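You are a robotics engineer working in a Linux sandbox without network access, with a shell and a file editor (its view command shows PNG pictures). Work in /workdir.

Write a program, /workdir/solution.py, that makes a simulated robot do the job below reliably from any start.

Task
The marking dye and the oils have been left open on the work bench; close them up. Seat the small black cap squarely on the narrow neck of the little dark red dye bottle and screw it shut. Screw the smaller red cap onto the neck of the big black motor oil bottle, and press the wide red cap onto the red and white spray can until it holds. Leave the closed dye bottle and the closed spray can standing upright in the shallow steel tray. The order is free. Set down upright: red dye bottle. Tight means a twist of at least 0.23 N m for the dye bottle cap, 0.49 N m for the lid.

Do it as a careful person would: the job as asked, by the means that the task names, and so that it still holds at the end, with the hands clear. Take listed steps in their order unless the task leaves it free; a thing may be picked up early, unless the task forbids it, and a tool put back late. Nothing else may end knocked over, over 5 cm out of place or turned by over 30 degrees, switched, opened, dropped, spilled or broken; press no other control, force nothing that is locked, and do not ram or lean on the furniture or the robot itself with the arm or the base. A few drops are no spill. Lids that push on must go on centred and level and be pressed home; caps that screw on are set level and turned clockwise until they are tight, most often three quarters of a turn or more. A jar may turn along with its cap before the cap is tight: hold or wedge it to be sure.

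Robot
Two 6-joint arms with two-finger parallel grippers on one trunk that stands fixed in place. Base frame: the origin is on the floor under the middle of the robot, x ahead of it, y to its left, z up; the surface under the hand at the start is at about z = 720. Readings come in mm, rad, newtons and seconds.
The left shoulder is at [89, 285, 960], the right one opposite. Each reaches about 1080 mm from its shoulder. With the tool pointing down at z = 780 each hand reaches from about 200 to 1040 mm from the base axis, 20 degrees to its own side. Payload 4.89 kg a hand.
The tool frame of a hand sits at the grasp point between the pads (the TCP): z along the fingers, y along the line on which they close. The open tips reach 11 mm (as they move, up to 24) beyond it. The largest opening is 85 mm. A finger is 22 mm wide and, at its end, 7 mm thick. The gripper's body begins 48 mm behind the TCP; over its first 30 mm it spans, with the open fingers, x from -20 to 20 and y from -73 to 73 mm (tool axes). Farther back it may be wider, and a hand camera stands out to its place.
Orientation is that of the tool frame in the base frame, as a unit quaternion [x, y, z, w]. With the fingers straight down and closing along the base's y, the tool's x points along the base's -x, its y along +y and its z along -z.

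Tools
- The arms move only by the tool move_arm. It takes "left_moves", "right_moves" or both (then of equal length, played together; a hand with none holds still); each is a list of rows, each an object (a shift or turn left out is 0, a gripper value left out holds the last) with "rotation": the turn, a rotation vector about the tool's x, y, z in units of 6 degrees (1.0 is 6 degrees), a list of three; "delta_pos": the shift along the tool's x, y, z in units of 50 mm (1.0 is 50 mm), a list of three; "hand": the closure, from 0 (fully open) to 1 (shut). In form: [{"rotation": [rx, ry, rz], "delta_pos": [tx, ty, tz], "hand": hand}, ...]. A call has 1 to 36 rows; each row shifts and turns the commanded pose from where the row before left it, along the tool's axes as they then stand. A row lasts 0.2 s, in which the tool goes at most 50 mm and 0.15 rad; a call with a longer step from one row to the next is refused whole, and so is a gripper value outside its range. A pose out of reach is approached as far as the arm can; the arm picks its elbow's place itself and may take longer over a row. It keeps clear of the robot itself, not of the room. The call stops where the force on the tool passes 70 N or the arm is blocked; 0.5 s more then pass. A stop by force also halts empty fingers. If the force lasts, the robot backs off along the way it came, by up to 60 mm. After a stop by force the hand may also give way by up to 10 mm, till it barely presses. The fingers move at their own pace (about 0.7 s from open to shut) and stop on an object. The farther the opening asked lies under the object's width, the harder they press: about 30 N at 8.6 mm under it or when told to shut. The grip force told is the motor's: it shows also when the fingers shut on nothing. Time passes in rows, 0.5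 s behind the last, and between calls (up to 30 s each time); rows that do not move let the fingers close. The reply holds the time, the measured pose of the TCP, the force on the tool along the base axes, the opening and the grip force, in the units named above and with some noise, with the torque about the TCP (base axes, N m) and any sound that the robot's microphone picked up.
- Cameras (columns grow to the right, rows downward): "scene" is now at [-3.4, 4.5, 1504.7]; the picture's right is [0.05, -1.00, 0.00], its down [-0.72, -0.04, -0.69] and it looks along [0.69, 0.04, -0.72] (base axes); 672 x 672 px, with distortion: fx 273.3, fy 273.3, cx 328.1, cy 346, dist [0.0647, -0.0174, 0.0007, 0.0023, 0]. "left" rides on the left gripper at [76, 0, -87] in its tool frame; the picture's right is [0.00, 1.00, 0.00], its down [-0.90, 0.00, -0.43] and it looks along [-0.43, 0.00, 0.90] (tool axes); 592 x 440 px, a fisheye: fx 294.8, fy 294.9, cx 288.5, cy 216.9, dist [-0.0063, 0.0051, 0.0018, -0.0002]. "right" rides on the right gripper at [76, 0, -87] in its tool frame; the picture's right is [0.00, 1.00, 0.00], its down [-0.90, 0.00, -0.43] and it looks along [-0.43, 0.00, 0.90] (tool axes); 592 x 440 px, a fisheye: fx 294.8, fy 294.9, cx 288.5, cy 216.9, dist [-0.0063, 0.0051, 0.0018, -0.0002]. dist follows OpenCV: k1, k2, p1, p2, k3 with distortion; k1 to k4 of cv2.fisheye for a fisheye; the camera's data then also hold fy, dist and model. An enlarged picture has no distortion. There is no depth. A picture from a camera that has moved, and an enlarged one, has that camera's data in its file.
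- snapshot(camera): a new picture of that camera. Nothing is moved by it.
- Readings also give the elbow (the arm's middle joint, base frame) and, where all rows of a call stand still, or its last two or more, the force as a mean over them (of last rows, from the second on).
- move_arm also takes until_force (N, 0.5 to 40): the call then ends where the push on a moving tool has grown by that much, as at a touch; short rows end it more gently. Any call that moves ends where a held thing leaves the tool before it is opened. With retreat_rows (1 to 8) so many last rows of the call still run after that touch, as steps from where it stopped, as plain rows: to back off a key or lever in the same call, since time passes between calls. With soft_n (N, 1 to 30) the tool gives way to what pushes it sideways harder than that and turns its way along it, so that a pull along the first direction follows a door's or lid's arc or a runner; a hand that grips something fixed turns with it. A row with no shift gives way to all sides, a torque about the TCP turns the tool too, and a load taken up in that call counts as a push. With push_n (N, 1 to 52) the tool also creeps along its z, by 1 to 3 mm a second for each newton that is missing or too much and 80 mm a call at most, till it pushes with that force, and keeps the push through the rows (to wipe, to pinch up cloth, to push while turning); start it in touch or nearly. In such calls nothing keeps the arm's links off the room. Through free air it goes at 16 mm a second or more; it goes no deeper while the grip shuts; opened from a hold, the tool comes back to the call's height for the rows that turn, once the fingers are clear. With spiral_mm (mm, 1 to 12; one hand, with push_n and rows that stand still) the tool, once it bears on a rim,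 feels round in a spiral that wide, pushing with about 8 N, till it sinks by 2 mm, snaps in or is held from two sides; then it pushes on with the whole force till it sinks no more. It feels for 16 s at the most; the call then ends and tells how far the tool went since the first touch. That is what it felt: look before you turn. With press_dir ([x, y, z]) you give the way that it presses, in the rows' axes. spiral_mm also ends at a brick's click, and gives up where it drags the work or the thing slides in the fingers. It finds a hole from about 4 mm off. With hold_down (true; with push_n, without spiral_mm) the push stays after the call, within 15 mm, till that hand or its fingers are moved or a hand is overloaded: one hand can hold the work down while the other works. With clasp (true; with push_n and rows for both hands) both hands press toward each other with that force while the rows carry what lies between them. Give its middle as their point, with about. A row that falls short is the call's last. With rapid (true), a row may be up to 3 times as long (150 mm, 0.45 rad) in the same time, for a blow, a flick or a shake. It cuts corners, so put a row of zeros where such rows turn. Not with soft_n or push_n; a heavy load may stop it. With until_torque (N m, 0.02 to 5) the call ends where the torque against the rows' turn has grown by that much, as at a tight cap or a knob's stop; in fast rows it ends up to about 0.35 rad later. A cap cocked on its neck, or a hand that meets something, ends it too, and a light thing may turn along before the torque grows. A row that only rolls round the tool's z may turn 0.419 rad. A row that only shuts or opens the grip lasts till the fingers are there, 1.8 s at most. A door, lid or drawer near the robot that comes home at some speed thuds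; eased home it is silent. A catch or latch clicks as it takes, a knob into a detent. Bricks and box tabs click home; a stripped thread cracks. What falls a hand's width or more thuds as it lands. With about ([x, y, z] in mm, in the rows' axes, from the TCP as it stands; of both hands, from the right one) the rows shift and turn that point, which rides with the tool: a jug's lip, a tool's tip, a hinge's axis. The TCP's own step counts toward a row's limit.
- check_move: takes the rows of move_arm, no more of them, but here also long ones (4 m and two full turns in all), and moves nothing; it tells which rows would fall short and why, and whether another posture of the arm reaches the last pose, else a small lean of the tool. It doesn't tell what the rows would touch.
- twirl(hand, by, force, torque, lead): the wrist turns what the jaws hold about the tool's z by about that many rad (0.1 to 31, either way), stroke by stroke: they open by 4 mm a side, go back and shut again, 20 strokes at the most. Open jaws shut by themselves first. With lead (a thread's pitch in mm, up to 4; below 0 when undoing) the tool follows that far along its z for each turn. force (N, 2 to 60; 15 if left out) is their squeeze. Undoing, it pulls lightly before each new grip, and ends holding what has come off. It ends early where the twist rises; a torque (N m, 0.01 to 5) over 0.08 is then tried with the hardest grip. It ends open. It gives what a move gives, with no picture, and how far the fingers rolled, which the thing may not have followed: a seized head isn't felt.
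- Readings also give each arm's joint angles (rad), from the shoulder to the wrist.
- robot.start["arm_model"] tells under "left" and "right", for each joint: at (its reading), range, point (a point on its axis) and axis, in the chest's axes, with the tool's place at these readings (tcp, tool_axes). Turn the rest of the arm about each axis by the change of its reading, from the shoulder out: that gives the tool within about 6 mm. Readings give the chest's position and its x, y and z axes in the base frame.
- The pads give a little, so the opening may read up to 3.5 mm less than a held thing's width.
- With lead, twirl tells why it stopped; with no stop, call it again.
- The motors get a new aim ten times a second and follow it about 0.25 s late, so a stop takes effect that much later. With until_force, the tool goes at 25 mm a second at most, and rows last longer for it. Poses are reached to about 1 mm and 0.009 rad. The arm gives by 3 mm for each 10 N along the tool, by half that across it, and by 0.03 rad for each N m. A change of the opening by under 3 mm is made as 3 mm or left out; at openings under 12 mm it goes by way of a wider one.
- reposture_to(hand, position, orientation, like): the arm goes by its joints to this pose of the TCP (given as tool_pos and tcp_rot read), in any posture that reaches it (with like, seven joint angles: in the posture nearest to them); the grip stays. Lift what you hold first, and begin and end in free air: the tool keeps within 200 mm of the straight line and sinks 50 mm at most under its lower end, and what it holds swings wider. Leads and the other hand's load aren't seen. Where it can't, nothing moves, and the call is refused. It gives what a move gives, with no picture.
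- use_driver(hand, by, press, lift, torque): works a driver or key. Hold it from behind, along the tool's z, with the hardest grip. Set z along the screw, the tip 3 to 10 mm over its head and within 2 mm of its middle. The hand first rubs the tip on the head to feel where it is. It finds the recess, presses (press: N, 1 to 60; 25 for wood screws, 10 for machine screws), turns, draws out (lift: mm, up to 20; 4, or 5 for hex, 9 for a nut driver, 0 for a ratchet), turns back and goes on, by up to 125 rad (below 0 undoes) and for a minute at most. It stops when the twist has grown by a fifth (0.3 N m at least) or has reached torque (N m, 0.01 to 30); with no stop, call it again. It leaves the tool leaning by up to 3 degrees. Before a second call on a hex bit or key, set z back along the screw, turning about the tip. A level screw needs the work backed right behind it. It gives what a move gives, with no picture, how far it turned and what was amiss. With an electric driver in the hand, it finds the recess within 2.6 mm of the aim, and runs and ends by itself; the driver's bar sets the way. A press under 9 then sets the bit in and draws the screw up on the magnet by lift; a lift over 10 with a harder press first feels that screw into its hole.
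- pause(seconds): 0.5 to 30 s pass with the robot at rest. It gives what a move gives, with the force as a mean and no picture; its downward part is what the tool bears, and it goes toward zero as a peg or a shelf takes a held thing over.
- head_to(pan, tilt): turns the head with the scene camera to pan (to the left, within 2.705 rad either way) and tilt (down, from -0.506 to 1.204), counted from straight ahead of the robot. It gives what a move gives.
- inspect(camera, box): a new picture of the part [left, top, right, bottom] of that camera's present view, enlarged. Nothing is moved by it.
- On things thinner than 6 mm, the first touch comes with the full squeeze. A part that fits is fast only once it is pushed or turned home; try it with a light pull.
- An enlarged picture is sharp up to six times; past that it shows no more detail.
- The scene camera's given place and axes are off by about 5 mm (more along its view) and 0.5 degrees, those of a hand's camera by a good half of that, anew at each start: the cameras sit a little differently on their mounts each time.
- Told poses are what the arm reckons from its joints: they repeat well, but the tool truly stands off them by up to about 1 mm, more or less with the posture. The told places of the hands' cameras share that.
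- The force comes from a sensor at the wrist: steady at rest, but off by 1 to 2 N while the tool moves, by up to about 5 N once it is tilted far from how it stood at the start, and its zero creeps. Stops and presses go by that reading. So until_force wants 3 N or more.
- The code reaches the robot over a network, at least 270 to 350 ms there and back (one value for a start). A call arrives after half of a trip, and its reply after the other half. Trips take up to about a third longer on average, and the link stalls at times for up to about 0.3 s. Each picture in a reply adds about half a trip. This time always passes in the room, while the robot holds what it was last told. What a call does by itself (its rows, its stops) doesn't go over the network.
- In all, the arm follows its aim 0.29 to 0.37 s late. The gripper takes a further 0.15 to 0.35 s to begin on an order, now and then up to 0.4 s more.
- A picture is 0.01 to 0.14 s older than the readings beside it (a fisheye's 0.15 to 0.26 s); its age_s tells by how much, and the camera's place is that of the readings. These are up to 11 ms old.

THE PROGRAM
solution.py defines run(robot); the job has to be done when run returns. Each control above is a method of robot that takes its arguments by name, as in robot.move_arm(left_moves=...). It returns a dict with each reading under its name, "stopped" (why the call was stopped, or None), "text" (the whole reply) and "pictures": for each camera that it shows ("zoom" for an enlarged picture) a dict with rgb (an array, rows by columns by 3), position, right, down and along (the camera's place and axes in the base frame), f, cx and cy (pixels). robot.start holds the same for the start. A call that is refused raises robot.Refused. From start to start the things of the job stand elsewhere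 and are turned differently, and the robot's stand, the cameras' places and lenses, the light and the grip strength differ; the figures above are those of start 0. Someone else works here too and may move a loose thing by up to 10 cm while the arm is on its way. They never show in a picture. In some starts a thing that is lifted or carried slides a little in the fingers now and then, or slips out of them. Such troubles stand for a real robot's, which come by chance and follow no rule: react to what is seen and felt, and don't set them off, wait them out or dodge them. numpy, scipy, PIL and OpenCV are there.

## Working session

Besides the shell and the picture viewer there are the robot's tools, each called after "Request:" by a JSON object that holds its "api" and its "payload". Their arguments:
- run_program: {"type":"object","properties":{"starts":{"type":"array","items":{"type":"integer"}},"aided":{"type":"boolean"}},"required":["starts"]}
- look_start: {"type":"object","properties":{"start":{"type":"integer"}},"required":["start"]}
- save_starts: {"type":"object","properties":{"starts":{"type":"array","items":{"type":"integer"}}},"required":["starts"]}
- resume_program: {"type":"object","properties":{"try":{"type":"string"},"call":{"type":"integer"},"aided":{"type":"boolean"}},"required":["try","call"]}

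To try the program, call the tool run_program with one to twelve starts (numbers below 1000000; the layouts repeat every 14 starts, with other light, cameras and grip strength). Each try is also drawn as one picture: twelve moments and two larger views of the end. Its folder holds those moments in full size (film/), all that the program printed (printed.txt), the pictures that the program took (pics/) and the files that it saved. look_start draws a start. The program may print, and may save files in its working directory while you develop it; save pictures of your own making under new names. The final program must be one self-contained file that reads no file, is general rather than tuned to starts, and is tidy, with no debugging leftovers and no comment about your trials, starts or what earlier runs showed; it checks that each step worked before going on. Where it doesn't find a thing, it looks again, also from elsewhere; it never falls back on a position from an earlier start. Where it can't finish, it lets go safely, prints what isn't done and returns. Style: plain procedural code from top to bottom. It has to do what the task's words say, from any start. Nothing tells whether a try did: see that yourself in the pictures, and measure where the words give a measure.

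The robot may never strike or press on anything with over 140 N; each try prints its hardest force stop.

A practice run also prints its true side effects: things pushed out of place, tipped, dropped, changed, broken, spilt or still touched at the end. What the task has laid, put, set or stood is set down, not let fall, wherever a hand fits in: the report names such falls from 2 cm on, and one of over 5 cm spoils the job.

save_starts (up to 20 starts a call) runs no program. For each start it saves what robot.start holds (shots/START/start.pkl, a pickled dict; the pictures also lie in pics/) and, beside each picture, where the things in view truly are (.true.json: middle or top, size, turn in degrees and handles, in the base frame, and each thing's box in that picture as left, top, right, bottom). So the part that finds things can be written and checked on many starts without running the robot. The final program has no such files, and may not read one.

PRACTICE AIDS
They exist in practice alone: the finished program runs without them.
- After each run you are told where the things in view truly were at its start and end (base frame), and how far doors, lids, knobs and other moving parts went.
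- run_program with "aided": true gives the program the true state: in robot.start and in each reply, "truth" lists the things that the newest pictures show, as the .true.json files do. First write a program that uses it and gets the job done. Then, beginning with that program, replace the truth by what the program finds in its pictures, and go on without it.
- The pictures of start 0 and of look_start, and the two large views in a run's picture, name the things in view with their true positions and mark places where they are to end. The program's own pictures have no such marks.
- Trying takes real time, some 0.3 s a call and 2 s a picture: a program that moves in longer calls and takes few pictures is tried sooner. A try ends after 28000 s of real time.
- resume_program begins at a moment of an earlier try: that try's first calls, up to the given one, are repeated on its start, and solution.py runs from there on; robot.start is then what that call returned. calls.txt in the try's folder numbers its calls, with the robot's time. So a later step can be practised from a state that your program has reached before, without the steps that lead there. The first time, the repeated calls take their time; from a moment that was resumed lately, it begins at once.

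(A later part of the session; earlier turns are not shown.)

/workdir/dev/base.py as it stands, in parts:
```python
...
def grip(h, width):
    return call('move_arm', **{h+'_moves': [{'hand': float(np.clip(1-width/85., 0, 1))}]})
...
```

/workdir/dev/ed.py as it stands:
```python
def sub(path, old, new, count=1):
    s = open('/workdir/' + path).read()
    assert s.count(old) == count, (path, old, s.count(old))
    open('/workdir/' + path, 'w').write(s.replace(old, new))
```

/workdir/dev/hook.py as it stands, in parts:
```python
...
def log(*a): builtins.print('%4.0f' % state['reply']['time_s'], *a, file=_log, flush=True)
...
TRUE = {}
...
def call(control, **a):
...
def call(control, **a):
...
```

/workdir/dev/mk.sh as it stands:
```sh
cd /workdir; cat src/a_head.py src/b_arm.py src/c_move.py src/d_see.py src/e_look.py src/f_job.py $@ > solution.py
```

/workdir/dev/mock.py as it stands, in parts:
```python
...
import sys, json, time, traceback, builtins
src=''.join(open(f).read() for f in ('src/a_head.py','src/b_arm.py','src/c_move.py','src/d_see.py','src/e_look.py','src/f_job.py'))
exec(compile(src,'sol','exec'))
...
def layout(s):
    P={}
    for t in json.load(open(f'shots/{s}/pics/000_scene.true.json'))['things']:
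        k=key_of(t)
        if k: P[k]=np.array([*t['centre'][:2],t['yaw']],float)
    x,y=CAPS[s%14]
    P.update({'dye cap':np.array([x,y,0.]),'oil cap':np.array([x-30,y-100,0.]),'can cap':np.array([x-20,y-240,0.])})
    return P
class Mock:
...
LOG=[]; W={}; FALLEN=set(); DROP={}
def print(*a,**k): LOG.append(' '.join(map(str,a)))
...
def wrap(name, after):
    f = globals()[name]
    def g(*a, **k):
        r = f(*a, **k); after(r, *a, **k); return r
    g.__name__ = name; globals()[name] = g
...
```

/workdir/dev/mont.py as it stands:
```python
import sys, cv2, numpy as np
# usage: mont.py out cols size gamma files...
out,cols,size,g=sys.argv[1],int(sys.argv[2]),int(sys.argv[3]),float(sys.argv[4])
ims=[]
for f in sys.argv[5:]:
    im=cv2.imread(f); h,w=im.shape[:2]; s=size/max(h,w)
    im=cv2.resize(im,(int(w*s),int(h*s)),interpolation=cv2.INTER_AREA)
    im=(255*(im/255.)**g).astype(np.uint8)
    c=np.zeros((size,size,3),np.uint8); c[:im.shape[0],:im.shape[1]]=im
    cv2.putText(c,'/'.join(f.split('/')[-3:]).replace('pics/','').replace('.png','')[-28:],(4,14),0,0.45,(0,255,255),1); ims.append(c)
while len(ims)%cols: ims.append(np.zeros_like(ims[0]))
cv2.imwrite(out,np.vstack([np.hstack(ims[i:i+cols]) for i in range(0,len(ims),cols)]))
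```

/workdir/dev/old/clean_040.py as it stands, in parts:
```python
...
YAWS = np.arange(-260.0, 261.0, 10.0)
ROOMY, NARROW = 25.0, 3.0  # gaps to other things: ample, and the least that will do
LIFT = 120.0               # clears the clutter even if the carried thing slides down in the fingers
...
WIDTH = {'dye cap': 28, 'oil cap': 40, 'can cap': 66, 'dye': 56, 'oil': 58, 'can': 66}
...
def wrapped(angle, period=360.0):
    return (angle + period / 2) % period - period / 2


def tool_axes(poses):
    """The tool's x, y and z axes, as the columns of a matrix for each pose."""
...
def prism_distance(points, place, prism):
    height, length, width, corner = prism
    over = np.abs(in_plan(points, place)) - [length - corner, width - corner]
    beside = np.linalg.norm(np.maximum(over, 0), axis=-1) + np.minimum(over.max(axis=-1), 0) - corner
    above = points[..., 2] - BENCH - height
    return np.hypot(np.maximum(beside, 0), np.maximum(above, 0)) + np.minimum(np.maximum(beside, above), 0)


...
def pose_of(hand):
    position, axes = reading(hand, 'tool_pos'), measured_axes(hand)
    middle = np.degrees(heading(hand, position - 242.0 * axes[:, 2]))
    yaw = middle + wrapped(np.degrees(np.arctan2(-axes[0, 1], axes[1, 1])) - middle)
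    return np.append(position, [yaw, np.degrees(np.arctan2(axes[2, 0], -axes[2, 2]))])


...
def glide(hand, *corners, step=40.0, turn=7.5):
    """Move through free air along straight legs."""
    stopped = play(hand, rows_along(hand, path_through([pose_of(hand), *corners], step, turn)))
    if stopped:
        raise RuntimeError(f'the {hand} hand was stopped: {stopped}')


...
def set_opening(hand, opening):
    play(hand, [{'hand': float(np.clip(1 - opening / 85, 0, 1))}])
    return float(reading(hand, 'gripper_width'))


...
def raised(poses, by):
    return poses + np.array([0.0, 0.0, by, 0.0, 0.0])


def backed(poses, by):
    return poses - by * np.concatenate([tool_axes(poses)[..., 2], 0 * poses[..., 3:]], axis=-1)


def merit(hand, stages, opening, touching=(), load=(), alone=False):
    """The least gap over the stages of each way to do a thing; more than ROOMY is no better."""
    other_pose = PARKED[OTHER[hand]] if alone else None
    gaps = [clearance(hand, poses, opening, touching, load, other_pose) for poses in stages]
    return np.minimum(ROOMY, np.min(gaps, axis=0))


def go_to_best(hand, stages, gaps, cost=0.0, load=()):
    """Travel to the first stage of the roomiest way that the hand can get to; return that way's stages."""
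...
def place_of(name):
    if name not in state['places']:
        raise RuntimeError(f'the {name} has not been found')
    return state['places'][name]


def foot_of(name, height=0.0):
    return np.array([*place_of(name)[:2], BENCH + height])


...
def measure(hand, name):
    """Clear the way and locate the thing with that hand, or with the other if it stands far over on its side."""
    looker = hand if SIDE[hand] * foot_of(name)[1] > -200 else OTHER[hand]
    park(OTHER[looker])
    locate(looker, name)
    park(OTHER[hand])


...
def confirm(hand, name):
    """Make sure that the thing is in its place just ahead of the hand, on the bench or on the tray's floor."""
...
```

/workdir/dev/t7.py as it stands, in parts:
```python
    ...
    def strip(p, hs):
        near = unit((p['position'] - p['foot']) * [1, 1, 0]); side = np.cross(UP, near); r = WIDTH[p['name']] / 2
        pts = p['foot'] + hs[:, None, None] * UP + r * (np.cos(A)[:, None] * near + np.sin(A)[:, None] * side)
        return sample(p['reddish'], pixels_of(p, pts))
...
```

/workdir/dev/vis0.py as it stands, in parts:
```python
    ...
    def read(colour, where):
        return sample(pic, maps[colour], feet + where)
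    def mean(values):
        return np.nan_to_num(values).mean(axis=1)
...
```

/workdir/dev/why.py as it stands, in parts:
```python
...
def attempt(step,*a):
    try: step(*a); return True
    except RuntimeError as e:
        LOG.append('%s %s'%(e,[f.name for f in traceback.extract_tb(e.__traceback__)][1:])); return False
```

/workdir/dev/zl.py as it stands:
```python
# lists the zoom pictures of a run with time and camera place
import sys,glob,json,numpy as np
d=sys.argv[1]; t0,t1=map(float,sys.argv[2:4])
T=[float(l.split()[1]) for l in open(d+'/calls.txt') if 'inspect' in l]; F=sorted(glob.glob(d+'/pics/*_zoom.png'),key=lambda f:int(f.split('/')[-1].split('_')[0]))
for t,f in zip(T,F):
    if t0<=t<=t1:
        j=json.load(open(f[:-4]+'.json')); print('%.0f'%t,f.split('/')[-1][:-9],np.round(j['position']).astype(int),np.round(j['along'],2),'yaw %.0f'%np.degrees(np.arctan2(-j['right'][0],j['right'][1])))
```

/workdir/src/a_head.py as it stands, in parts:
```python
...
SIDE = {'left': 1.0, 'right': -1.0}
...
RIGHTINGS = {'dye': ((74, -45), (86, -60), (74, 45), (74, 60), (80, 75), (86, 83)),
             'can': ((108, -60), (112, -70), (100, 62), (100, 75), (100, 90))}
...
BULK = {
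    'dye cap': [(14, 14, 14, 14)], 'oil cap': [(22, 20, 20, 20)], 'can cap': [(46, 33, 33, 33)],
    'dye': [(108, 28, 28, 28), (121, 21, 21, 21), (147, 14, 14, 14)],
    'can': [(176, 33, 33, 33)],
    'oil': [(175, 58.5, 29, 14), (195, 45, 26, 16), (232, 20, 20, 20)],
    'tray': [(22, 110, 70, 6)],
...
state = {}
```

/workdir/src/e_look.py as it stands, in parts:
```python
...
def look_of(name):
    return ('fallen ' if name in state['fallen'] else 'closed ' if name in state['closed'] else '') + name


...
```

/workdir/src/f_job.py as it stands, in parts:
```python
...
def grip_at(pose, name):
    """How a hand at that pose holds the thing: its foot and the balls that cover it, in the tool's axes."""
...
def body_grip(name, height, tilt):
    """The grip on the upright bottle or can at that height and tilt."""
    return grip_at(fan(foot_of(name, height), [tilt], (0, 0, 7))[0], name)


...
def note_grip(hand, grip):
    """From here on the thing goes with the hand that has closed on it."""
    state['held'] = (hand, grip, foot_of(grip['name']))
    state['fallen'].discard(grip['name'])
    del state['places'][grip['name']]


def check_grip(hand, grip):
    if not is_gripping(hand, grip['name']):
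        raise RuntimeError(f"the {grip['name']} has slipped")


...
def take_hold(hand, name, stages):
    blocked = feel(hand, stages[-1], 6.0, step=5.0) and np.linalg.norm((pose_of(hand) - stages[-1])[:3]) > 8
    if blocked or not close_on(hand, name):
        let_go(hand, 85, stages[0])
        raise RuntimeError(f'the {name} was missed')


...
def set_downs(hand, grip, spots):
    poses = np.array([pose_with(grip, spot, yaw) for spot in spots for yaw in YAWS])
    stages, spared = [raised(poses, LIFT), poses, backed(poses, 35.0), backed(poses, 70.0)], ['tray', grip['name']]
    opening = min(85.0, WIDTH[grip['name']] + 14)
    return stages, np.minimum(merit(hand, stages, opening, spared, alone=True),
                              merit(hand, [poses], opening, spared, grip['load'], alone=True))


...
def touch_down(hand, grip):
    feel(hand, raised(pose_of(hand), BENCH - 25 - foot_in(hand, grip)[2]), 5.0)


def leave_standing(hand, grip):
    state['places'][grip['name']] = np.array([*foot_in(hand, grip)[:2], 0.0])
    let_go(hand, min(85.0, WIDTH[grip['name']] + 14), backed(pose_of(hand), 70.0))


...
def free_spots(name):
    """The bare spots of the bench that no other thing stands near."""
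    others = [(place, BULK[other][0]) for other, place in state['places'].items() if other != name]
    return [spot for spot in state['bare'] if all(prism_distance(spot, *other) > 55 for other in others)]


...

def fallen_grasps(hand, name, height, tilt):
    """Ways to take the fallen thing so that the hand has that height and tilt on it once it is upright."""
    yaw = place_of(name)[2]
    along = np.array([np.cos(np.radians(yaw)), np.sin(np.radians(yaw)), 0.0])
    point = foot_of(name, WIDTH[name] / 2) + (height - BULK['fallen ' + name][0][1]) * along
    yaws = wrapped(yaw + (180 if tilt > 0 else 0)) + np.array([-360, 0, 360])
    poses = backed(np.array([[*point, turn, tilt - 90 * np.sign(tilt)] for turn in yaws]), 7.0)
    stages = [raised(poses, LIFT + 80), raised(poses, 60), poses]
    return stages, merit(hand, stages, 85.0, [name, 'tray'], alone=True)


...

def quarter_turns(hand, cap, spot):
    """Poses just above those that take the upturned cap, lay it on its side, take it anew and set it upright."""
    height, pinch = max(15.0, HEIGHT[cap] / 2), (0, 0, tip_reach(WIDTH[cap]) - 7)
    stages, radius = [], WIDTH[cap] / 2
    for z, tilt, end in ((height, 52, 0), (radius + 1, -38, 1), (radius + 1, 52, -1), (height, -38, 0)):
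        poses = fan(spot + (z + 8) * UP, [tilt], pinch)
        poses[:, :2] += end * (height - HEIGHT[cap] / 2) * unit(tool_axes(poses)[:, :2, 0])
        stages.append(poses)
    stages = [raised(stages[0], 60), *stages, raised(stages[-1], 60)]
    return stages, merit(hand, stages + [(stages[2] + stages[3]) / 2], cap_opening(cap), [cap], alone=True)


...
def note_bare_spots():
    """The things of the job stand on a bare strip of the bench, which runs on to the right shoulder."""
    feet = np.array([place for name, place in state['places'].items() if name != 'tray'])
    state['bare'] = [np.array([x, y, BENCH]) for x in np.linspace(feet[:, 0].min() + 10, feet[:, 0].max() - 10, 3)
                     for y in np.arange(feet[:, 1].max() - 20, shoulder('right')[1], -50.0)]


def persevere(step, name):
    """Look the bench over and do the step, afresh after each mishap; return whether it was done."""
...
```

```bash
cd /workdir && awk '$2>668 && $2<700' runs/042_start3001/calls.txt; echo; awk '$2>560 && $2<590' runs/042_start23908/calls.txt; P=runs/042_start; python dev/mont.py /tmp/m3.png 4 400 0.8 ${P}3001/pics/387_zoom.png ${P}3001/pics/412_zoom.png ${P}3001/pics/424_zoom.png ${P}3001/pics/445_zoom.png ${P}23908/pics/333_zoom.png ${P}23908/pics/358_zoom.png ${P}23908/pics/370_zoom.png ${P}23908/pics/390_zoom.png; python dev/mock.py 5 10
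```

```text
363 669.2 s pause
364 669.6 s inspect
365 672.2 s move_arm
366 673.7 s pause
367 674.1 s inspect
368 674.9 s check_move
369 675.3 s check_move
370 675.7 s check_move
371 680.9 s move_arm
372 682.4 s pause
373 684.7 s move_arm
374 686.7 s move_arm
375 688.0 s move_arm
376 689.2 s move_arm
377 689.6 s check_move
378 695.1 s move_arm
379 695.6 s inspect

313 560.6 s move_arm
314 562.0 s pause
315 562.4 s inspect
316 564.9 s move_arm
317 566.4 s pause
318 566.8 s inspect
319 567.5 s check_move
320 567.8 s check_move
321 571.7 s move_arm
322 573.2 s pause
323 575.4 s move_arm
324 577.4 s move_arm
325 578.6 s move_arm
326 580.2 s move_arm
327 580.6 s check_move
328 586.2 s move_arm
329 586.6 s inspect
5  ok ['g25', 'r-0', 'g25', 'l-0', 'g23', 'l-0', 'g25', 'l-60/112', '[z956 gap21 n2]', 'g25', 'dye l/100', 'g25', 'l-45/79', '[z923 gap42 n2]', 'g25', 'oil l/280'] sim 775 calls 254 cpu 7
10  ok ['g25', 'r-0', 'g7', 'r-14', 'g6', 'l7', 'g14', 'l-60/112', '[z956 gap50 n2]', 'g25', 'dye l/100', 'g25', 'l-45/79', '[z923 gap34 n2]', 'g25', 'oil l/280'] sim 755 calls 249 cpu 8
```

View /tmp/m3.png

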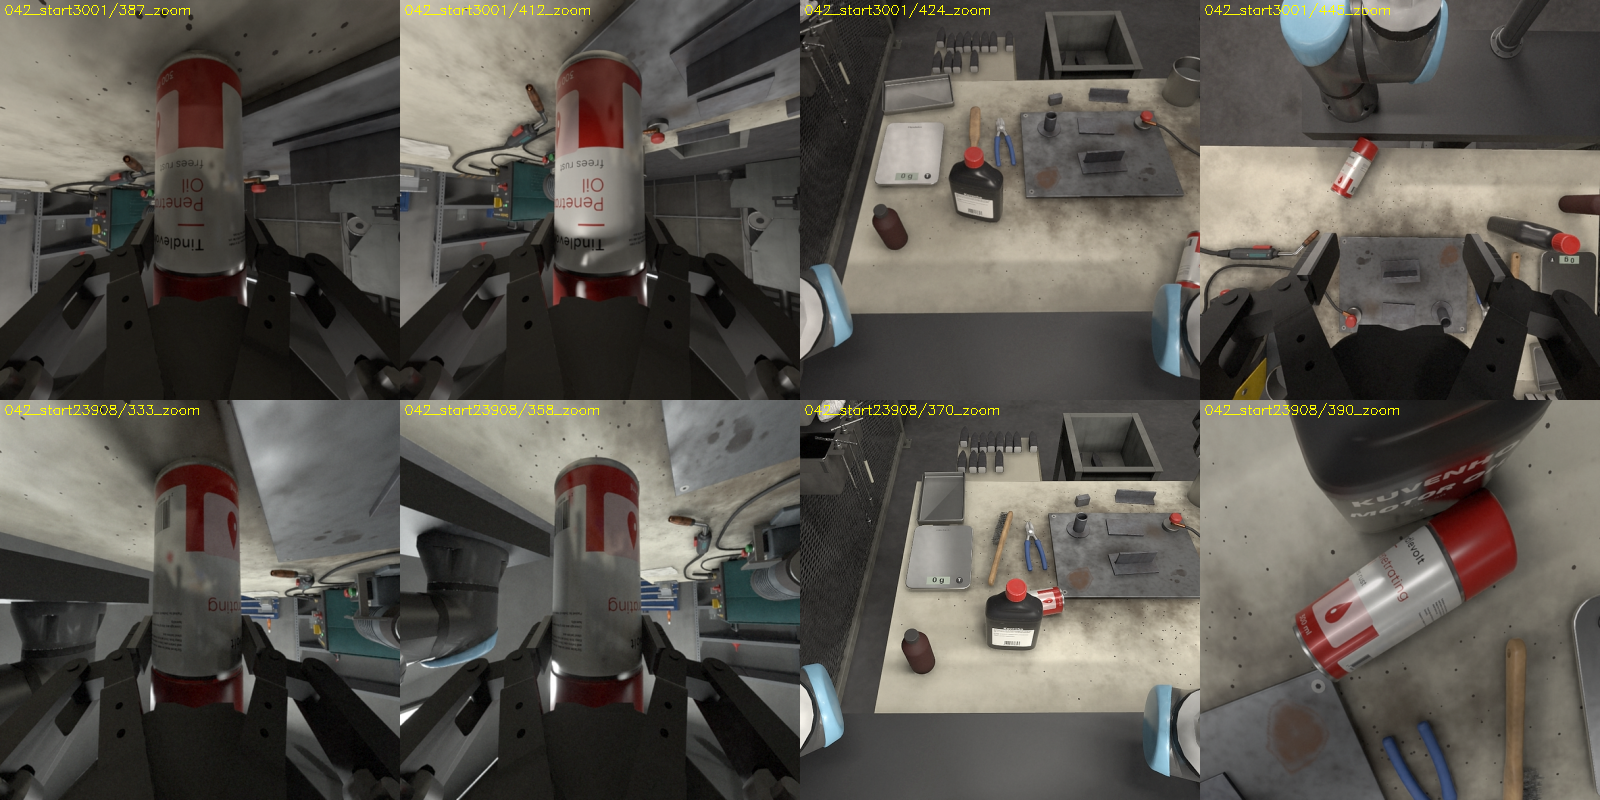

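```bash
cd /workdir && cat dev/why.py | head -40; cat > dev/fall.py <<'E'
import sys
sys.argv=[sys.argv[0]]+sys.argv[1:]
src=open('dev/mock.py').read().split("if __name__")[0]
exec(src)
def setup(s,place,name='can'):
    P=layout(s); m=Mock(); state.clear()
    state.update(robot=m,reply=m.start,places={k:v.copy() for k,v in P.items()},bare=[],held=None,closed={'can','oil','dye'},stowed=set(),fallen={name},dropped=set())
    note_bare_spots()
    for k in list(state['places']):
        if 'cap' in k: del state['places'][k]
    state['places'][name]=np.array(place,float)
    W.clear(); W.update({k:v.copy() for k,v in state['places'].items()}); FALLEN.clear(); FALLEN.add(name)
if __name__=='__main__':
  for s,place in ((5,(258,-422,153)),(10,(424,-79,101))):
    setup(s,place); spots=free_spots('can')
    for way in RIGHTINGS['can']:
        for hand in SIDE:
            builtins.print(s,hand,way,fallen_grasps(hand,'can',*way)[1].round(),set_downs(hand,body_grip('can',*way),spots)[1].max().round())
    LOG.clear(); builtins.print(attempt(stand_up,'can'),LOG)
E
python dev/fall.py; python dev/zl.py runs/042_start3001 690 900; sed -n 398,470p runs/042_start3001/calls.txt | awk '{print $4}' | uniq -c
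```

```text
exec(open('dev/mock.py').read().split("if __name__")[0])
code=src[src.index('def clearance('):src.index('# ---------------------------------------------------------------- moving')]
code=code.replace('def clearance(','def terms(').replace("    return np.where(in_reach, np.concatenate(gaps, axis=1).min(axis=1), -1000.0)","""    names=['floor','wall','shelf','tools','plate','own','shoulder']+[n for n in state['places'] if n not in touching for _ in BULK[n]]+['other']
    return names, np.array([g.min(axis=1) for g in gaps]).T, np.array([g.argmin(axis=1) for g in gaps]).T, in_reach""")
exec(code)
def why(hand,poses,opening,touching=(),load=(),other=None,top=6):
    poses=np.atleast_2d(poses); n,g,k,ok=terms(hand,poses,opening,touching,load,PARKED[OTHER[hand]] if other is None else other)
    m=np.where(ok,g.min(axis=1),-1000)
    for i in np.argsort(-m)[:top]:
        o=np.argsort(g[i])[:3]; builtins.print('  ',poses[i].round(0),ok[i],[(n[j],round(g[i,j]),int(k[i,j])) for j in o])
def setup(s,drop=()):
    m=Mock(); state.clear(); state.update(robot=m,reply=m.start,places={k:v for k,v in layout(s).items() if k not in drop},closed=set(),stowed=set(),bare=[],held=None); W.clear(); W.update({k:v.copy() for k,v in state['places'].items()}); return m
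CAP3=('dye cap','oil cap','can cap')
def attempt(step,*a):
    try: step(*a); return True
    except RuntimeError as e:
        LOG.append('%s %s'%(e,[f.name for f in traceback.extract_tb(e.__traceback__)][1:])); return False
5 left (108, -60) [ -188. -1000. -1000.] 25.0
5 right (108, -60) [-1000. -1000. -1000.] 25.0
5 left (112, -70) [ -193. -1000. -1000.] 25.0
5 right (112, -70) [-1000. -1000. -1000.] 25.0
5 left (100, 62) [-1000.  -198. -1000.] 25.0
5 right (100, 62) [-1000. -1000. -1000.] 25.0
5 left (100, 75) [-1000.  -129. -1000.] 25.0
5 right (100, 75) [-1000. -1000. -1000.] 25.0
5 left (100, 90) [-1000.    -3. -1000.] 20.0
5 right (100, 90) [-1000. -1000. -1000.] 20.0
False ['stand_up: the left hand has no room']
10 left (108, -60) [-1000.   -39. -1000.] 25.0
10 right (108, -60) [-1000.   -39. -1000.] 25.0
10 left (112, -70) [-1000.   -38. -1000.] 25.0
10 right (112, -70) [-1000.   -38. -1000.] 25.0
10 left (100, 62) [-1000.   -38. -1000.] 25.0
10 right (100, 62) [-1000.   -38. -1000.] 25.0
10 left (100, 75) [-1000.   -35. -1000.] 25.0
10 right (100, 75) [-1000.   -35. -1000.] 25.0
10 left (100, 90) [-1000.   -29. -1000.] 20.0
10 right (100, 90) [-1000.   -29. -1000.] 20.0
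False ['stand_up: the left hand has no room']
696 424 [ -11    0 1494] [ 0.58  0.   -0.81] yaw -180
707 425 [ -11    0 1494] [ 0.58  0.   -0.81] yaw -180
717 431 [ 344  220 1301] [ 0.01 -0.   -1.  ] yaw 0
731 438 [ 344  -30 1299] [ 0.01  0.   -1.  ] yaw 0
745 445 [ 345 -280 1300] [ 0.01  0.   -1.  ] yaw 0
765 471 [ 251 -417 1070] [ 0.01  0.43 -0.9 ] yaw 90
774 474 [ 252 -417 1072] [ 0.07 -0.43 -0.9 ] yaw -80
798 495 [ 252 -417 1072] [ 0.07 -0.42 -0.9 ] yaw -80
807 498 [ 251 -418 1071] [ 0.    0.43 -0.9 ] yaw 90
815 503 [ -11    0 1494] [ 0.58  0.   -0.81] yaw -180
827 504 [ -11    0 1494] [ 0.58  0.   -0.81] yaw -180
837 510 [ 344  220 1300] [ 0.01  0.   -1.  ] yaw -0
851 517 [ 345  -30 1300] [ 0.01 -0.   -1.  ] yaw 0
875 534 [ 251 -417 1072] [ 0.08  0.42 -0.9 ] yaw 80
884 538 [ 250 -418 1071] [ 0.   -0.43 -0.9 ] yaw -90
892 543 [ -11    0 1494] [ 0.58  0.   -0.81] yaw -180
      1 move_arm
      1 inspect
     21 check_move
      1 move_arm
      1 check_move
      1 move_arm
      1 inspect
      1 check_move
      1 move_arm
      1 inspect
      1 move_arm
     15 check_move
      1 move_arm
      1 check_move
      1 move_arm
      1 inspect
      1 check_move
      1 move_arm
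      1 inspect
      1 check_move
      3 move_arm
      2 inspect
      1 move_arm
      2 check_move
      1 move_arm
      1 inspect
      1 check_move
      2 move_arm
      2 check_move
      1 move_arm
      1 inspect
      1 move_arm
      1 check_move
```

```bash
cd /workdir && cat dev/drop.py; for d in runs/035_*; do echo "== $d"; grep -E "FAULT|DROP|PRINT|locate . (can|dye) " $d/log.txt | awk '/FAULT|DROP/{f=1} f' | cut -c1-130 | awk '{k=$0; sub(/^ *[0-9]+ /,"",k); key=substr(k,1,24); if(!(key in s)){s[key]=1; print}}' | head -9; done
```

```text
# ---- dev: let the carried vessel fall once, somewhere on its way
DROPPED = set()
_play = play
def play(hand, rows, **options):
    held = state['held'] and state['held'][1]['name']
    if held in CARRIES and held not in DROPPED and len(rows) > 14 and not options:
        DROPPED.add(held)
        rng = np.random.default_rng(int(abs(state['robot'].start['left_tool_pos'][0]) * 10) + len(DROPPED))
        k = int(rng.integers(1, max(3, len(rows) // 2)))
        rows = rows[:k + 5]; rows[k] = dict(rows[k], hand=1 - (WIDTH[held] + 6) / 85)
        _play(hand, rows); set_opening(hand, 0); log('FAULT drop', held, k, hs(hand))
        return 'dropped'
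    return _play(hand, rows, **options)
wrap('search', lambda r, names, with_head: r and log('search', {n: (look_of(n), state['places'][n]) for n in r}, {n: (TRUE[n]['centre'], TRUE[n]['tilt']) for n in r if n in TRUE}))
== runs/035_start70
 626 FAULT drop can 5 l [ 417.8 -226.7 1130.2  -46.3  -60.2] F[1.5 0.2 1.9] w0.0 g26
 626 PRINT stand_in_tray: the left hand was stopped: dropped
 686 locate r can [ 407.3 -240.2    0. ] err [ 0.3 -0.2] z985 closed can 0.88, closed can 0.84, closed can 0.86, closed can 0.87
 801 locate l dye [514.  304.4   0. ] err [-1.  -0.6] z962 closed dye 0.93, closed dye 0.93
 895 locate r dye [441.6  49.9   0. ] err [ 0.6 -0.1] z963 closed dye 0.91, closed dye 0.92
1027 locate l dye [440.5  49.4   0. ] err [-0.5  0.4] z961 closed dye 0.93, closed dye 0.93
1084 FAULT drop dye 3 l [493.5  60.5 979.3  10.2 -45. ] F[0.8 0.7 0.8] w0.0 g25
1123 locate l dye [439.1  48.2   0. ] err [-0.9  0.2] z962 closed oil 0.64, closed dye 0.12, closed dye* 0.76, fallen dye* 0.32, c
== runs/035_start71
 614 FAULT drop can 6 l [596.6  50.3 954.8  86.5 -60.1] F[-1.8 -3.1  0.2] w0.0 g29
 614 PRINT stand_in_tray: the left hand was stopped: dropped
 662 locate l can [388. 124. 118.] err [-4.  6.] z985 closed oil 0.63, closed can 0.02, closed can* 0.13, fallen can* 0.20, closed
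 679 locate l can [387.5 124.5 118. ] err [-4.5  6.5] z984 fallen can 0.67, fallen can 0.68
 679 PRINT stand_up: the left hand has no room
 771 locate l can [388.  124.5 118. ] err [-4.   6.5] z985 fallen can 0.68, fallen can 0.67
 972 PRINT Not done: stand the spray can in the tray
1006 locate l dye [332.3 237.1   0. ] err [0.3 0.1] z962 closed dye 0.86, closed dye 0.89
1237 locate l dye [332.9 236.6   0. ] err [-0.1 -0.4] z962 closed dye 0.86, closed dye 0.88
== runs/035_start72
 653 FAULT drop can 7 l [588.2   3.7 954.5 -94.1 -59.5] F[0.7 1.2 1.6] w0.0 g25
 653 PRINT stand_in_tray: the left hand was stopped: dropped
 691 locate r can [644.  -78.5  -2. ] err [ 8.  -0.5] z985 closed oil 0.55, closed can 0.02, closed can* 0.14, fallen can* 0.71, c
 708 locate r can [644. -79.  -2.] err [ 8. -1.] z985 fallen can 0.70, fallen can 0.69
 725 PRINT stand_up: the can was missed
 753 locate r can [644.  -79.5  -2. ] err [ 8.  -1.5] z984 fallen can 0.70, fallen can 0.69
 902 locate r can [644.5 -79.5  -2. ] err [ 7.5 -1.5] z984 fallen can 0.69, fallen can 0.69
 980 PRINT Not done: stand the spray can in the tray
 997 locate l dye [334.9 274.    0. ] err [ 0.9 -0. ] z962 closed dye 0.92, closed dye 0.91
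== runs/035_start73
 606 FAULT drop can 2 l [ 188.3 -158.5 1054.2 -173.4  -59.9] F[-0.1  1.1  1.5] w0.0 g32
 606 PRINT stand_in_tray: the left hand was stopped: dropped
 644 locate r can [ 322.  -395.5  287. ] err [ 2.  -5.5] z984 closed oil 0.51, closed can 0.02, closed can* 0.14, fallen can* 0.46
 661 locate r can [ 322. -396.  287.] err [ 2. -6.] z984 fallen can 0.67, fallen can 0.69
 741 locate r can [ 259.2 -252.7    0. ] err [ 0.2 -0.7] z984 closed can 0.91, closed can 0.89
 862 locate l dye [293.7 104.1   0. ] err [0.7 0.1] z962 closed dye 0.92, closed dye 0.92
 995 locate l dye [294.2 104.6   0. ] err [0.2 0.6] z962 closed dye 0.92, closed dye 0.92
1070 locate l dye [293.7 103.8   0. ] err [0.7 0.8] z962 closed dye 0.92, closed dye 0.92
1134 FAULT drop dye 7 l [600.2 198.7 922.5  23.9 -45.2] F[ 0.8 -0.2 -1.8] w0.0 g34
== runs/035_start74
 583 FAULT drop can 11 r [ 365.4 -210.2 1130.3   28.4  -59.7] F[ 0.7  2.  -2.4] w0.0 g36
 583 PRINT stand_in_tray: the right hand was stopped: dropped
 589 PRINT recover: the right hand could not get where it was sent
 652 locate r can [ 336.5 -489.   212. ] err [-7.5 -5. ] z984 closed oil 0.64, closed can 0.03, closed can* 0.10, fallen can* 0.09
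 673 PRINT stand_up: the left hand has no room
 727 locate r can [ 337.  -488.5  212. ] err [-7.  -4.5] z985 fallen can 0.74, fallen can 0.73
1045 PRINT Not done: stand the spray can in the tray
1094 locate l dye [380.3 252.1   0. ] err [-0.7  0.1] z962 closed dye 0.92, closed dye 0.92
1256 locate l dye [380.  251.9   0. ] err [-0.  -0.1] z962 closed dye 0.92, closed dye 0.92
== runs/035_start75
 580 FAULT drop can 13 l [ 602.1  -63.6 1029.6   -8.9  -60.2] F[-3.9 -1.3 -2.1] w0.0 g22
 580 PRINT stand_in_tray: the left hand was stopped: dropped
 620 locate r can [715.5 -42.   13. ] err [9.5 2. ] z984 fallen can 0.71, fallen can 0.70
 697 locate r can [ 417.5 -373.1    0. ] err [-0.5 -0.1] z986 closed can 0.89, closed can 0.89
 810 locate l dye [351.2 243.8   0. ] err [ 0.2 -0.2] z962 closed dye 0.92, closed dye 0.92
 940 locate l dye [351.3 243.5   0. ] err [ 0.3 -0.5] z961 closed dye 0.92, closed dye 0.92
1000 FAULT drop dye 7 l [675.1 209.  922.3  29.9 -45.4] F[-2.3 -1.1  0.2] w0.0 g23
1592 PRINT Not done: stand the dye bottle in the tray
== runs/035_start76
 643 FAULT drop can 3 l [561.5 -12.4 952.8  70.2 -60.3] F[-0.7  3.2  0.1] w0.0 g27
 643 PRINT stand_in_tray: the left hand was stopped: dropped
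 691 locate l can [402.5  40.5 101. ] err [-1.5  5.5] z985 closed oil 0.59, closed can 0.03, closed can* 0.09, fallen can* 0.18, c
 708 locate l can [403.  42. 102.] err [-1.  7.] z985 fallen can 0.65, fallen can 0.66
 708 PRINT stand_up: the left hand has no room
 754 locate l can [403.   40.5 101. ] err [-1.   5.5] z985 fallen can 0.66, fallen can 0.65
 944 locate l can [403.5  40.5 101. ] err [-0.5  5.5] z985 fallen can 0.67, fallen can 0.65
 993 locate l can [403.  40. 102.] err [-1.  5.] z985 fallen can 0.66, fallen can 0.65
1004 PRINT Not done: stand the spray can in the tray
== runs/035_start77
 574 FAULT drop can 18 l [ 662.    89.2 1129.9   -3.3  -59.9] F[-2.8  0.2  1.4] w0.0 g22
 574 PRINT stand_in_tray: the left hand was stopped: dropped
 610 locate l can [410.  55. 147.] err [-6.  4.] z984 closed oil 0.56, closed can 0.02, closed can* 0.18, fallen can* 0.73, closed
 637 locate r can [410.5  56.  148. ] err [-5.5  5. ] z985 fallen can 0.70, fallen can 0.75
 711 locate l can [367.9 151.4   0. ] err [-0.1  0.4] z986 closed can 0.90, closed can 0.91
 810 locate l dye [263.5 204.8   0. ] err [ 0.5 -0.2] z962 closed dye 0.83, closed dye 0.83
 943 locate l dye [263.7 204.8   0. ] err [ 0.7 -0.2] z961 closed dye 0.83, closed dye 0.85
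1005 FAULT drop dye 10 l [670.8 190.8 921.1  70.  -45.2] F[1.3 1.  0.5] w0.0 g23
1599 PRINT Not done: stand the dye bottle in the tray
== runs/035_start78
 598 FAULT drop can 4 l [ 434.5 -140.3  979.4 -133.5  -60.3] F[ 2.8  0.2 -0.4] w0.0 g30
 598 PRINT stand_in_tray: the left hand was stopped: dropped
 636 locate r can [ 384.5 -402.5  232. ] err [-5.5 -8.5] z985 closed oil 0.57, closed can 0.03, closed can* 0.10, fallen can* 0.65
 728 locate l can [226.6 -89.4   0. ] err [-0.4 -0.4] z985 closed can 0.86, closed can 0.87
 836 locate l dye [311.9 132.5   0. ] err [-0.1 -0.5] z961 closed dye 0.92, closed dye 0.92
 968 locate l dye [311.9 131.8   0. ] err [-0.1 -0.2] z962 closed dye 0.92, closed dye 0.92
1031 FAULT drop dye 7 l [630.5 189.9 922.3   9.5 -45.1] F[ 1.4  0.6 -0.4] w0.0 g29
1076 locate l dye [526.7 168.5   0. ] err [ 0.7 -0.5] z962 closed oil 0.57, closed dye 0.03, closed dye* 0.74, fallen dye* 0.55, c
1102 locate l dye [526.5 168.    0. ] err [ 0.5 -1. ] z962 closed dye 0.80, closed dye 0.86
== runs/035_start79
 562 FAULT drop can 12 l [ 430.9 -119.4 1128.9  -80.2  -60.2] F[-0.9  0.1 -0.5] w0.0 g28
 562 PRINT stand_in_tray: the left hand was stopped: dropped
 596 locate r can [ 377.5 -334.   285. ] err [ 1.5 -7. ] z985 closed oil 0.63, closed can 0.06, closed can* 0.14, fallen can* 0.64
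 687 locate l can [ 290.5 -144.7    0. ] err [0.5 0.3] z984 closed can 0.89, closed can 0.87
 793 locate l dye [388.4 215.    0. ] err [0.4 1. ] z961 closed dye 0.92, closed dye 0.92
 917 locate l dye [389. 216.   0.] err [ 1. -0.] z962 closed dye 0.92, closed dye 0.92
 974 FAULT drop dye 6 l [672.3 215.6 922.4   7.4 -45.1] F[-1.1  0.7 -0.7] w0.0 g21
1022 locate l dye [593.   98.5 258. ] err [1.  0.5] z962 closed oil 0.64, closed dye 0.00, closed dye* 0.09, fallen dye* 0.74, fal
1038 locate l dye [592.  99. 259.] err [0. 1.] z962 fallen dye 0.71, fallen dye 0.67
== runs/035_start80
 637 FAULT drop can 3 l [ 553.5 -211.   952.8  -81.9  -60. ] F[-0.3 -0.1 -0.6] w0.0 g28
 637 PRINT stand_in_tray: the left hand was stopped: dropped
 715 locate r can [ 208.4 -468.   260. ] err [-0.6 -7. ] z984 closed oil 0.65, closed can 0.03, closed can* 0.08, fallen can* 0.09
 718 PRINT stand_up: the right hand has no room
 789 locate r can [ 208.7 -467.9  259. ] err [-0.3 -6.9] z985 fallen can 0.66, fallen can 0.63
 794 PRINT stand_up: the left hand has no room
1041 PRINT Not done: stand the spray can in the tray
1092 locate l dye [293.8 160.2   0. ] err [-0.2  0.2] z963 closed dye 0.92, closed dye 0.92
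1258 locate l dye [294.3 160.2   0. ] err [0.3 0.2] z962 closed dye 0.92, closed dye 0.92
== runs/035_start81
 596 FAULT drop can 9 l [ 592.9  -96.8 1030.3  -36.5  -60.3] F[ 0.3 -1.  -1.8] w0.0 g26
 596 PRINT stand_in_tray: the left hand was stopped: dropped
1230 PRINT Not done: stand the spray can in the tray
1309 locate l dye [464.  227.2   0. ] err [0.  1.2] z962 closed dye 0.93, closed dye 0.92
1498 locate l dye [464.2 227.5   0. ] err [-0.8  0.5] z963 closed dye 0.92, closed dye 0.92
1558 FAULT drop dye 5 l [710.9 167.3 919.8   9.7 -44.8] F[ 0.  -1.  -0.9] w0.0 g24
1660 locate l dye [582.5  46.5 230. ] err [-1.5 -0.5] z962 closed oil 0.61, closed can 0.04, closed can* 0.10, fallen can* 0.13, c
1677 PRINT stand_up: the left hand has no room
1952 locate l dye [582.  46. 230.] err [-2. -1.] z963 fallen dye 0.84, fallen dye 0.84
```

```bash
cd /workdir && cat > dev/fall2.py <<'E'
exec(open('dev/fall.py').read().split("if __name__=='__main__':\n  for")[0])
CASES=[(5,(258,-422,153),'can'),(10,(424,-79,101),'can'),(1,(388,124,118),'can'),(4,(336,-489,212),'can'),(6,(403,41,101),'can'),(10,(208,-468,260),'can'),(11,(582,46,230),'dye')]
if __name__=='__main__':
  for s,place,name in CASES:
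    setup(s,place,name); spots=free_spots(name)
    now=max(min(fallen_grasps(h,name,*w)[1].max(),set_downs(h,body_grip(name,*w),spots)[1].max()) for w in RIGHTINGS[name] for h in SIDE)
    mid=BULK['fallen '+name][0][1]
    res=sorted([(round(fallen_grasps(h,name,mid+d,t)[1].max()),h[0],d,t) for h in SIDE for d in (-60,-40,-20,0,20,40,60) for t in (*range(-150,-29,15),*range(30,151,15))],key=lambda r:-r[0]+0.01*abs(r[2]))
    builtins.print(s,place,'now',round(now),res[:6])
E
python dev/fall2.py
```

```text
5 (258, -422, 153) now -3 [(25, 'r', 0, 120), (25, 'r', 0, 135), (25, 'l', -20, -90), (25, 'l', -20, 90), (25, 'r', -20, 120), (25, 'r', -20, 135)]
10 (424, -79, 101) now -29 [(25, 'l', -60, -105), (25, 'l', -60, 105), (25, 'r', -60, -105), (25, 'r', -60, -90), (25, 'r', -60, 105), (25, 'r', -60, 120)]
1 (388, 124, 118) now -18 [(-3, 'l', 60, -90), (-3, 'r', 60, -90), (-8, 'l', -60, 135), (-8, 'r', -60, 135), (-13, 'l', 40, -75), (-13, 'r', 40, -75)]
4 (336, -489, 212) now -1000 [(25, 'r', 0, -105), (25, 'r', 0, 105), (25, 'r', 0, 120), (25, 'r', 0, 135), (25, 'r', -20, -105), (25, 'r', -20, -90)]
6 (403, 41, 101) now -21 [(25, 'l', -40, -120), (25, 'l', -40, 120), (25, 'l', -40, 135), (25, 'r', -40, -120), (25, 'r', -40, 120), (25, 'r', -40, 135)]
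10 (208, -468, 260) now -1000 [(-10, 'r', 40, -45), (-10, 'r', 60, -45), (-13, 'l', -60, -120), (-13, 'l', -60, 120), (-15, 'r', 20, -30), (-15, 'r', 40, -30)]
11 (582, 46, 230) now 11 [(25, 'l', 0, -120), (25, 'l', 0, -105), (25, 'l', 0, -90), (25, 'l', 0, 90), (25, 'l', 0, 105), (25, 'l', 0, 120)]
```

```bash
cd /workdir
python - <<'E'
import sys; sys.path.insert(0,'dev')
from ed import sub
f='src/f_job.py'; s=open(f).read()
a=s.index('def fallen_grasps('); b=s.index('def quarter_turns(')
new='''def on_fallen_axis(name, height):
    """The point of the fallen thing's axis that would be at that height if it stood."""
    yaw, from_middle = np.radians(place_of(name)[2]), height - BULK['fallen ' + name][0][1]
    return foot_of(name, WIDTH[name] / 2) + from_middle * np.array([np.cos(yaw), np.sin(yaw), 0.0])


def fallen_grasps(hand, name, height, tilt):
    """Ways to take the fallen thing so that the hand has that height and tilt on it once it is upright."""
    yaws = wrapped(place_of(name)[2] + (180 if tilt > 0 else 0)) + np.array([-360, 0, 360])
    poses = backed(np.array([[*on_fallen_axis(name, height), yaw, tilt - 90 * np.sign(tilt)] for yaw in yaws]), 7.0)
    stages = [raised(poses, LIFT + 80), raised(poses, 60), poses]
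    return stages, merit(hand, stages, 85.0, [name, 'tray'], alone=True)


def righting_plan(name):
    """The roomiest way to take the fallen thing and stand it on a bare spot, as (gap, hand, height, tilt)."""
    spots = free_spots(name)
    if not spots:
        raise RuntimeError(f'there is no bare spot for the {name}')
    return max((min(fallen_grasps(hand, name, *way)[1].max(), set_downs(hand, body_grip(name, *way), spots)[1].max()),
                hand, *way) for way in RIGHTINGS[name] for hand in SIDE)


def take_fallen(hand, name, height, tilt):
    set_opening(hand, 85)
    measure(hand, name)
    stages = go_to_best(hand, *fallen_grasps(hand, name, height, tilt))
    confirm(hand, name)
    glide(hand, stages[1], step=20.0)
    take_hold(hand, name, stages)


def move_to_bare_spot(hand, grip):
    """Lift the fallen thing that the hand has closed on and set it down in the middle of the bare strip."""
    note_grip(hand, grip)
    glide(hand, raised(pose_of(hand), LIFT + 80), step=10.0)
    check_grip(hand, grip)
    spots = free_spots(grip['name'])
    off_middle = np.abs(np.array(spots) - np.mean(state['bare'], axis=0)) @ [0.1, 0.01, 0.0]
    go_to_best(hand, *set_downs(hand, grip, spots), np.repeat(off_middle, len(YAWS)), grip['load'])
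    check_grip(hand, grip)
    touch_down(hand, grip)
    leave_standing(hand, grip)


def draw_out(name):
    """Take the fallen thing wherever a hand fits in, and lay it where there is room to right it."""
    def room(plan):
        return fallen_grasps(plan[0], name, *plan[1:])[1].max() + 0.05 * plan[1] - 0.05 * abs(abs(plan[2]) - 90)
    hand, height, tilt = max(((hand, height, sign * tilt) for hand in SIDE for height in range(25, 90, 15)
                              for sign in (-1, 1) for tilt in range(45, 136, 15)), key=room)
    take_fallen(hand, name, height, tilt)
    pose, yaw, radius = pose_of(hand), place_of(name)[2], WIDTH[name] / 2
    balls = [on_fallen_axis(name, z) - pose[:3] for z in np.linspace(20, BULK[name][-1][0] - 20, 5)]
    move_to_bare_spot(hand, dict(grip_at(pose, name), load=[(*(ball @ tool_axes(pose)), radius + 2) for ball in balls]))
    state['fallen'].add(name)
    state['places'][name][2] = yaw + pose_of(hand)[3] - pose[3]


def stand_up(name):
    """Take the fallen bottle or can from above, swing it upright and stand it on a bare spot."""
    if righting_plan(name)[0] < 2 * NARROW:
        draw_out(name)
    _, hand, height, tilt = righting_plan(name)
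    take_fallen(hand, name, height, tilt)
    move_to_bare_spot(hand, body_grip(name, height, tilt))
    confirm(hand, name)


'''
open(f,'w').write(s[:a]+new+s[b:])
E
awk 'length>120' src/f_job.py
cat > dev/fall3.py <<'E'
exec(open('dev/fall2.py').read().split("if __name__=='__main__':\n  for s,place,name")[0])
def is_gripping(hand,name): set_opening(hand,WIDTH[name]); return True
def _d(r,name): W[name]=state['places'][name].copy(); FALLEN.add(name); LOG.append('laid %s'%W[name].round())
wrap('draw_out',_d)
def rand(k):
    rng=np.random.default_rng(k); s=k%14; P=layout(s); name='can' if k%3 else 'dye'; L=BULK['fallen '+name][0][1]; r=WIDTH[name]/2
    while True:
        q=np.array([rng.uniform(200,P['oil'][0]+110),rng.uniform(-480,300),rng.uniform(0,360)]); ax=np.array([np.cos(np.radians(q[2])),np.sin(np.radians(q[2]))])
        pts=np.c_[q[:2]+np.linspace(r-L,L-r,7)[:,None]*ax,np.full(7,730.)]
        if pts[:,0].min()>195 and all(prism_distance(pts,P[n],BULK[n][0]).min()>r+2 for n in P if n!=name and 'cap' not in n): return s,q.round(),name
if __name__=='__main__':
  cases=CASES if len(sys.argv)<2 else [rand(k) for k in range(*map(int,sys.argv[1].split(':')))]
  for s,place,name in cases:
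    setup(s,place,name); LOG.clear(); t=time.time(); g=righting_plan(name)[0]; ok=attempt(stand_up,name)
    builtins.print(ok,s,name,place,'now %.0f'%g,[l for l in LOG],'cpu %.0f'%(time.time()-t),flush=True)
E
python dev/fall3.py; nproc
```

```text
True 5 can (258, -422, 153) now -3 ['g25', 'l0/40', '[z920 gap34 n2]', 'g25', 'laid [ 363. -226.  150.]', 'g25', 'r-70/114', '[z957 gap45 n2]', 'g25'] cpu 41
True 10 can (424, -79, 101) now -29 ['g25', 'l-15/40', '[z975 gap19 n3]', 'g25', 'laid [ 350. -261.  100.]', 'g25', 'r-70/114', '[z957 gap67 n2]', 'g25'] cpu 32
False 1 can (388, 124, 118) now -18 ['stand_up: the left hand has no room'] cpu 29
True 4 can (336, -489, 212) now -1000 ['g25', 'r0/40', '[z920 gap47 n2]', 'g25', 'laid [ 337. -318.  210.]', 'g7', 'l75/102', '[z951 gap20 n2]', 'g25'] cpu 43
True 6 can (403, 41, 101) now -21 ['g25', 'l-15/40', '[z920 gap14 n2]', 'g25', 'laid [ 300. -132.  100.]', 'g24', 'r90/100', '[z950 gap44 n2]', 'g20'] cpu 47
False 10 can (208, -468, 260) now -1000 ['stand_up: the left hand has no room'] cpu 22
True 11 dye (582, 46, 230) now 11 ['g11', 'l83/87', '[z941 gap31 n2]', 'g16'] cpu 35
2
```

```bash
cd /workdir && python - <<'E'
exec(open('dev/mock.py').read().split("if __name__")[0])
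for s in (5,10):
    P={k:[float(x) for x in v] for k,v in layout(s).items()}
    open(f'dev/res{s}.py','w').write(f'''

def run(robot):
    state.update(robot=robot, reply=robot.start, places={{k: np.array(v) for k, v in {P!r}.items()}}, bare=[], held=None)
    state.update(closed={{'can', 'oil', 'dye'}}, stowed=set(), fallen=set(), dropped={{'can'}})
    note_bare_spots()
    for k in ('can cap', 'oil cap', 'dye cap'): del state['places'][k]
    state['places']['oil'][2] += 0
    state['lenses'] = {{c: call('snapshot', camera=c)['pictures'][c] for c in ('scene', 'left', 'right')}}
    call('pause', seconds=0.5)
    measure('left', 'oil')
    log('done', persevere(stand_in_tray, 'can'))
    attempt(recover)
    log('END', {{k: (t['centre'], t['tilt']) for k, t in TRUE.items()}})
''')
    builtins.print(P)
E
grep -n "yaw" shots/5/pics/000_scene.true.json | head -3; grep -n "state\['places'\]\['oil'\]\|'oil'" dev/mock.py | head; cat >> dev/hook.py <<'E'
if 'draw_out' in globals(): wrap('draw_out', lambda r, n: log('DRAWN', n, state['places'][n], TRUE[n]['centre'] if n in TRUE else ''))
wrap('search', lambda r, names, with_head: r and log('search', {n: (look_of(n), state['places'][n]) for n in r}, {n: (TRUE[n]['centre'], TRUE[n]['tilt']) for n in r if n in TRUE}))
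E
sed -i '/^wrap(.search/d' dev/drop.py; sh dev/mk.sh dev/hook.py dev/res5.py
```

```text
{'dye': [352.0, 244.0, 35.0], 'tray': [847.0, 251.0, -81.0], 'oil': [428.0, 49.0, 75.0], 'can': [422.0, -363.0, -84.0], 'dye cap': [328.0, 150.0, 0.0], 'oil cap': [298.0, 50.0, 0.0], 'can cap': [308.0, -90.0, 0.0]}
{'dye': [293.0, 159.0, -167.0], 'tray': [830.0, 156.0, -179.0], 'oil': [349.0, -44.0, 87.0], 'can': [415.0, -371.0, 88.0], 'dye cap': [314.0, 50.0, 0.0], 'oil cap': [284.0, -50.0, 0.0], 'can cap': [294.0, -190.0, 0.0]}
1:{"time_s": 0.0, "things": [{"name": "marking dye bottle", "centre": [352.0, 244.0, 789.0], "size": [56.0, 56.0, 139.0], "yaw": 35.0, "tilt": 0, "foot_top_z": [720.0, 859.0], "box": [180, 383, 217, 420]}, {"name": "steel parts tray", "centre": [847.0, 251.0, 731.0], "size": [220.0, 140.0, 22.0], "yaw": -81.0, "tilt": 0, "foot_top_z": [720.0, 742.0], "box": [175, 260, 245, 304]}, {"name": "motor oil bottle", "centre": [428.0, 49.0, 831.0], "size": [117.0, 58.0, 223.0], "yaw": 75.0, "tilt": 0, "foot_top_z": [720.0, 943.0], "box": [245, 326, 297, 383]}, {"name": "penetrating oil can", "centre": [422.0, -363.0, 801.0], "size": [66.0, 66.0, 162.0], "yaw": -84.0, "tilt": 0, "foot_top_z": [720.0, 881.0], "box": [401, 321, 435, 366]}, {"name": "bench scale tare button", "centre": [522.0, 185.0, 739.0], "handles": [[522.0, 185.0, 741.0]], "moves": "slides", "axis": [0.0, 0.0, -1.0], "now": -0.0, "shut_open": [0.0, 2.0], "box": [224, 349, 231, 354]}, {"name": "bench scale", "centre": [608.0, 240.0, 729.0], "size": [170.0, 220.0, 18.0], "yaw": -90.0, "tilt": 0, "foot_top_z": [720.0, 738.0], "box": [179, 303, 239, 365]}, {"name": "steel tee bracket", "centre": [565.0, -280.0, 757.0], "size": [120.0, 70.0, 51.0], "yaw": -86.0, "tilt": 0, "foot_top_z": [732.0, 783.0],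 "box": [353, 309, 395, 334]}, {"name": "steel pipe foot", "centre": [690.0, -150.0, 759.0], "size": [68.0, 68.0, 55.0], "yaw": -90.0, "tilt": 0, "foot_top_z": [732.0, 787.0], "box": [318, 285, 338, 307]}, {"name": "dye bottle cap", "centre": [328.0, 150.0, 727.0], "size": [28.0, 28.0, 14.0], "yaw": -90.0, "tilt": 0, "foot_top_z": [720.0, 734.0], "box": [235, 406, 248, 418]}, {"name": "wire brush", "centre": [633.0, 65.0, 740.0], "size": [266.0, 30.0, 40.0], "yaw": 0.0, "tilt": 0, "foot_top_z": [720.0, 760.0], "handles": [[557.0, 65.0, 753.0]], "box": [259, 287, 270, 326]}, {"name": "pliers", "centre": [650.0, -23.0, 728.0], "size": [173.0, 40.0, 16.0], "yaw": 5.0, "tilt": 1, "foot_top_z": [718.0, 737.0], "handles": [[609.0, -18.0, 727.0]], "box": [283, 295, 304, 333]}]}
7:    return {'dye bottle cap':'dye cap','marking dye bottle':'dye','motor oil bottle':'oil','steel parts tray':'tray','penetrating oil can':'can'}.get(t['name'])
95:    rng=np.random.default_rng(s); n=rng.choice(['dye','can','dye cap','oil cap','can cap','dye','can','oil']); x0=P['oil cap'][0]
99:        if q[0]<max(x0-20,200) or q[0]>max(P[k][0] for k in('dye','can','oil'))+30 or q[1]>330: continue
```

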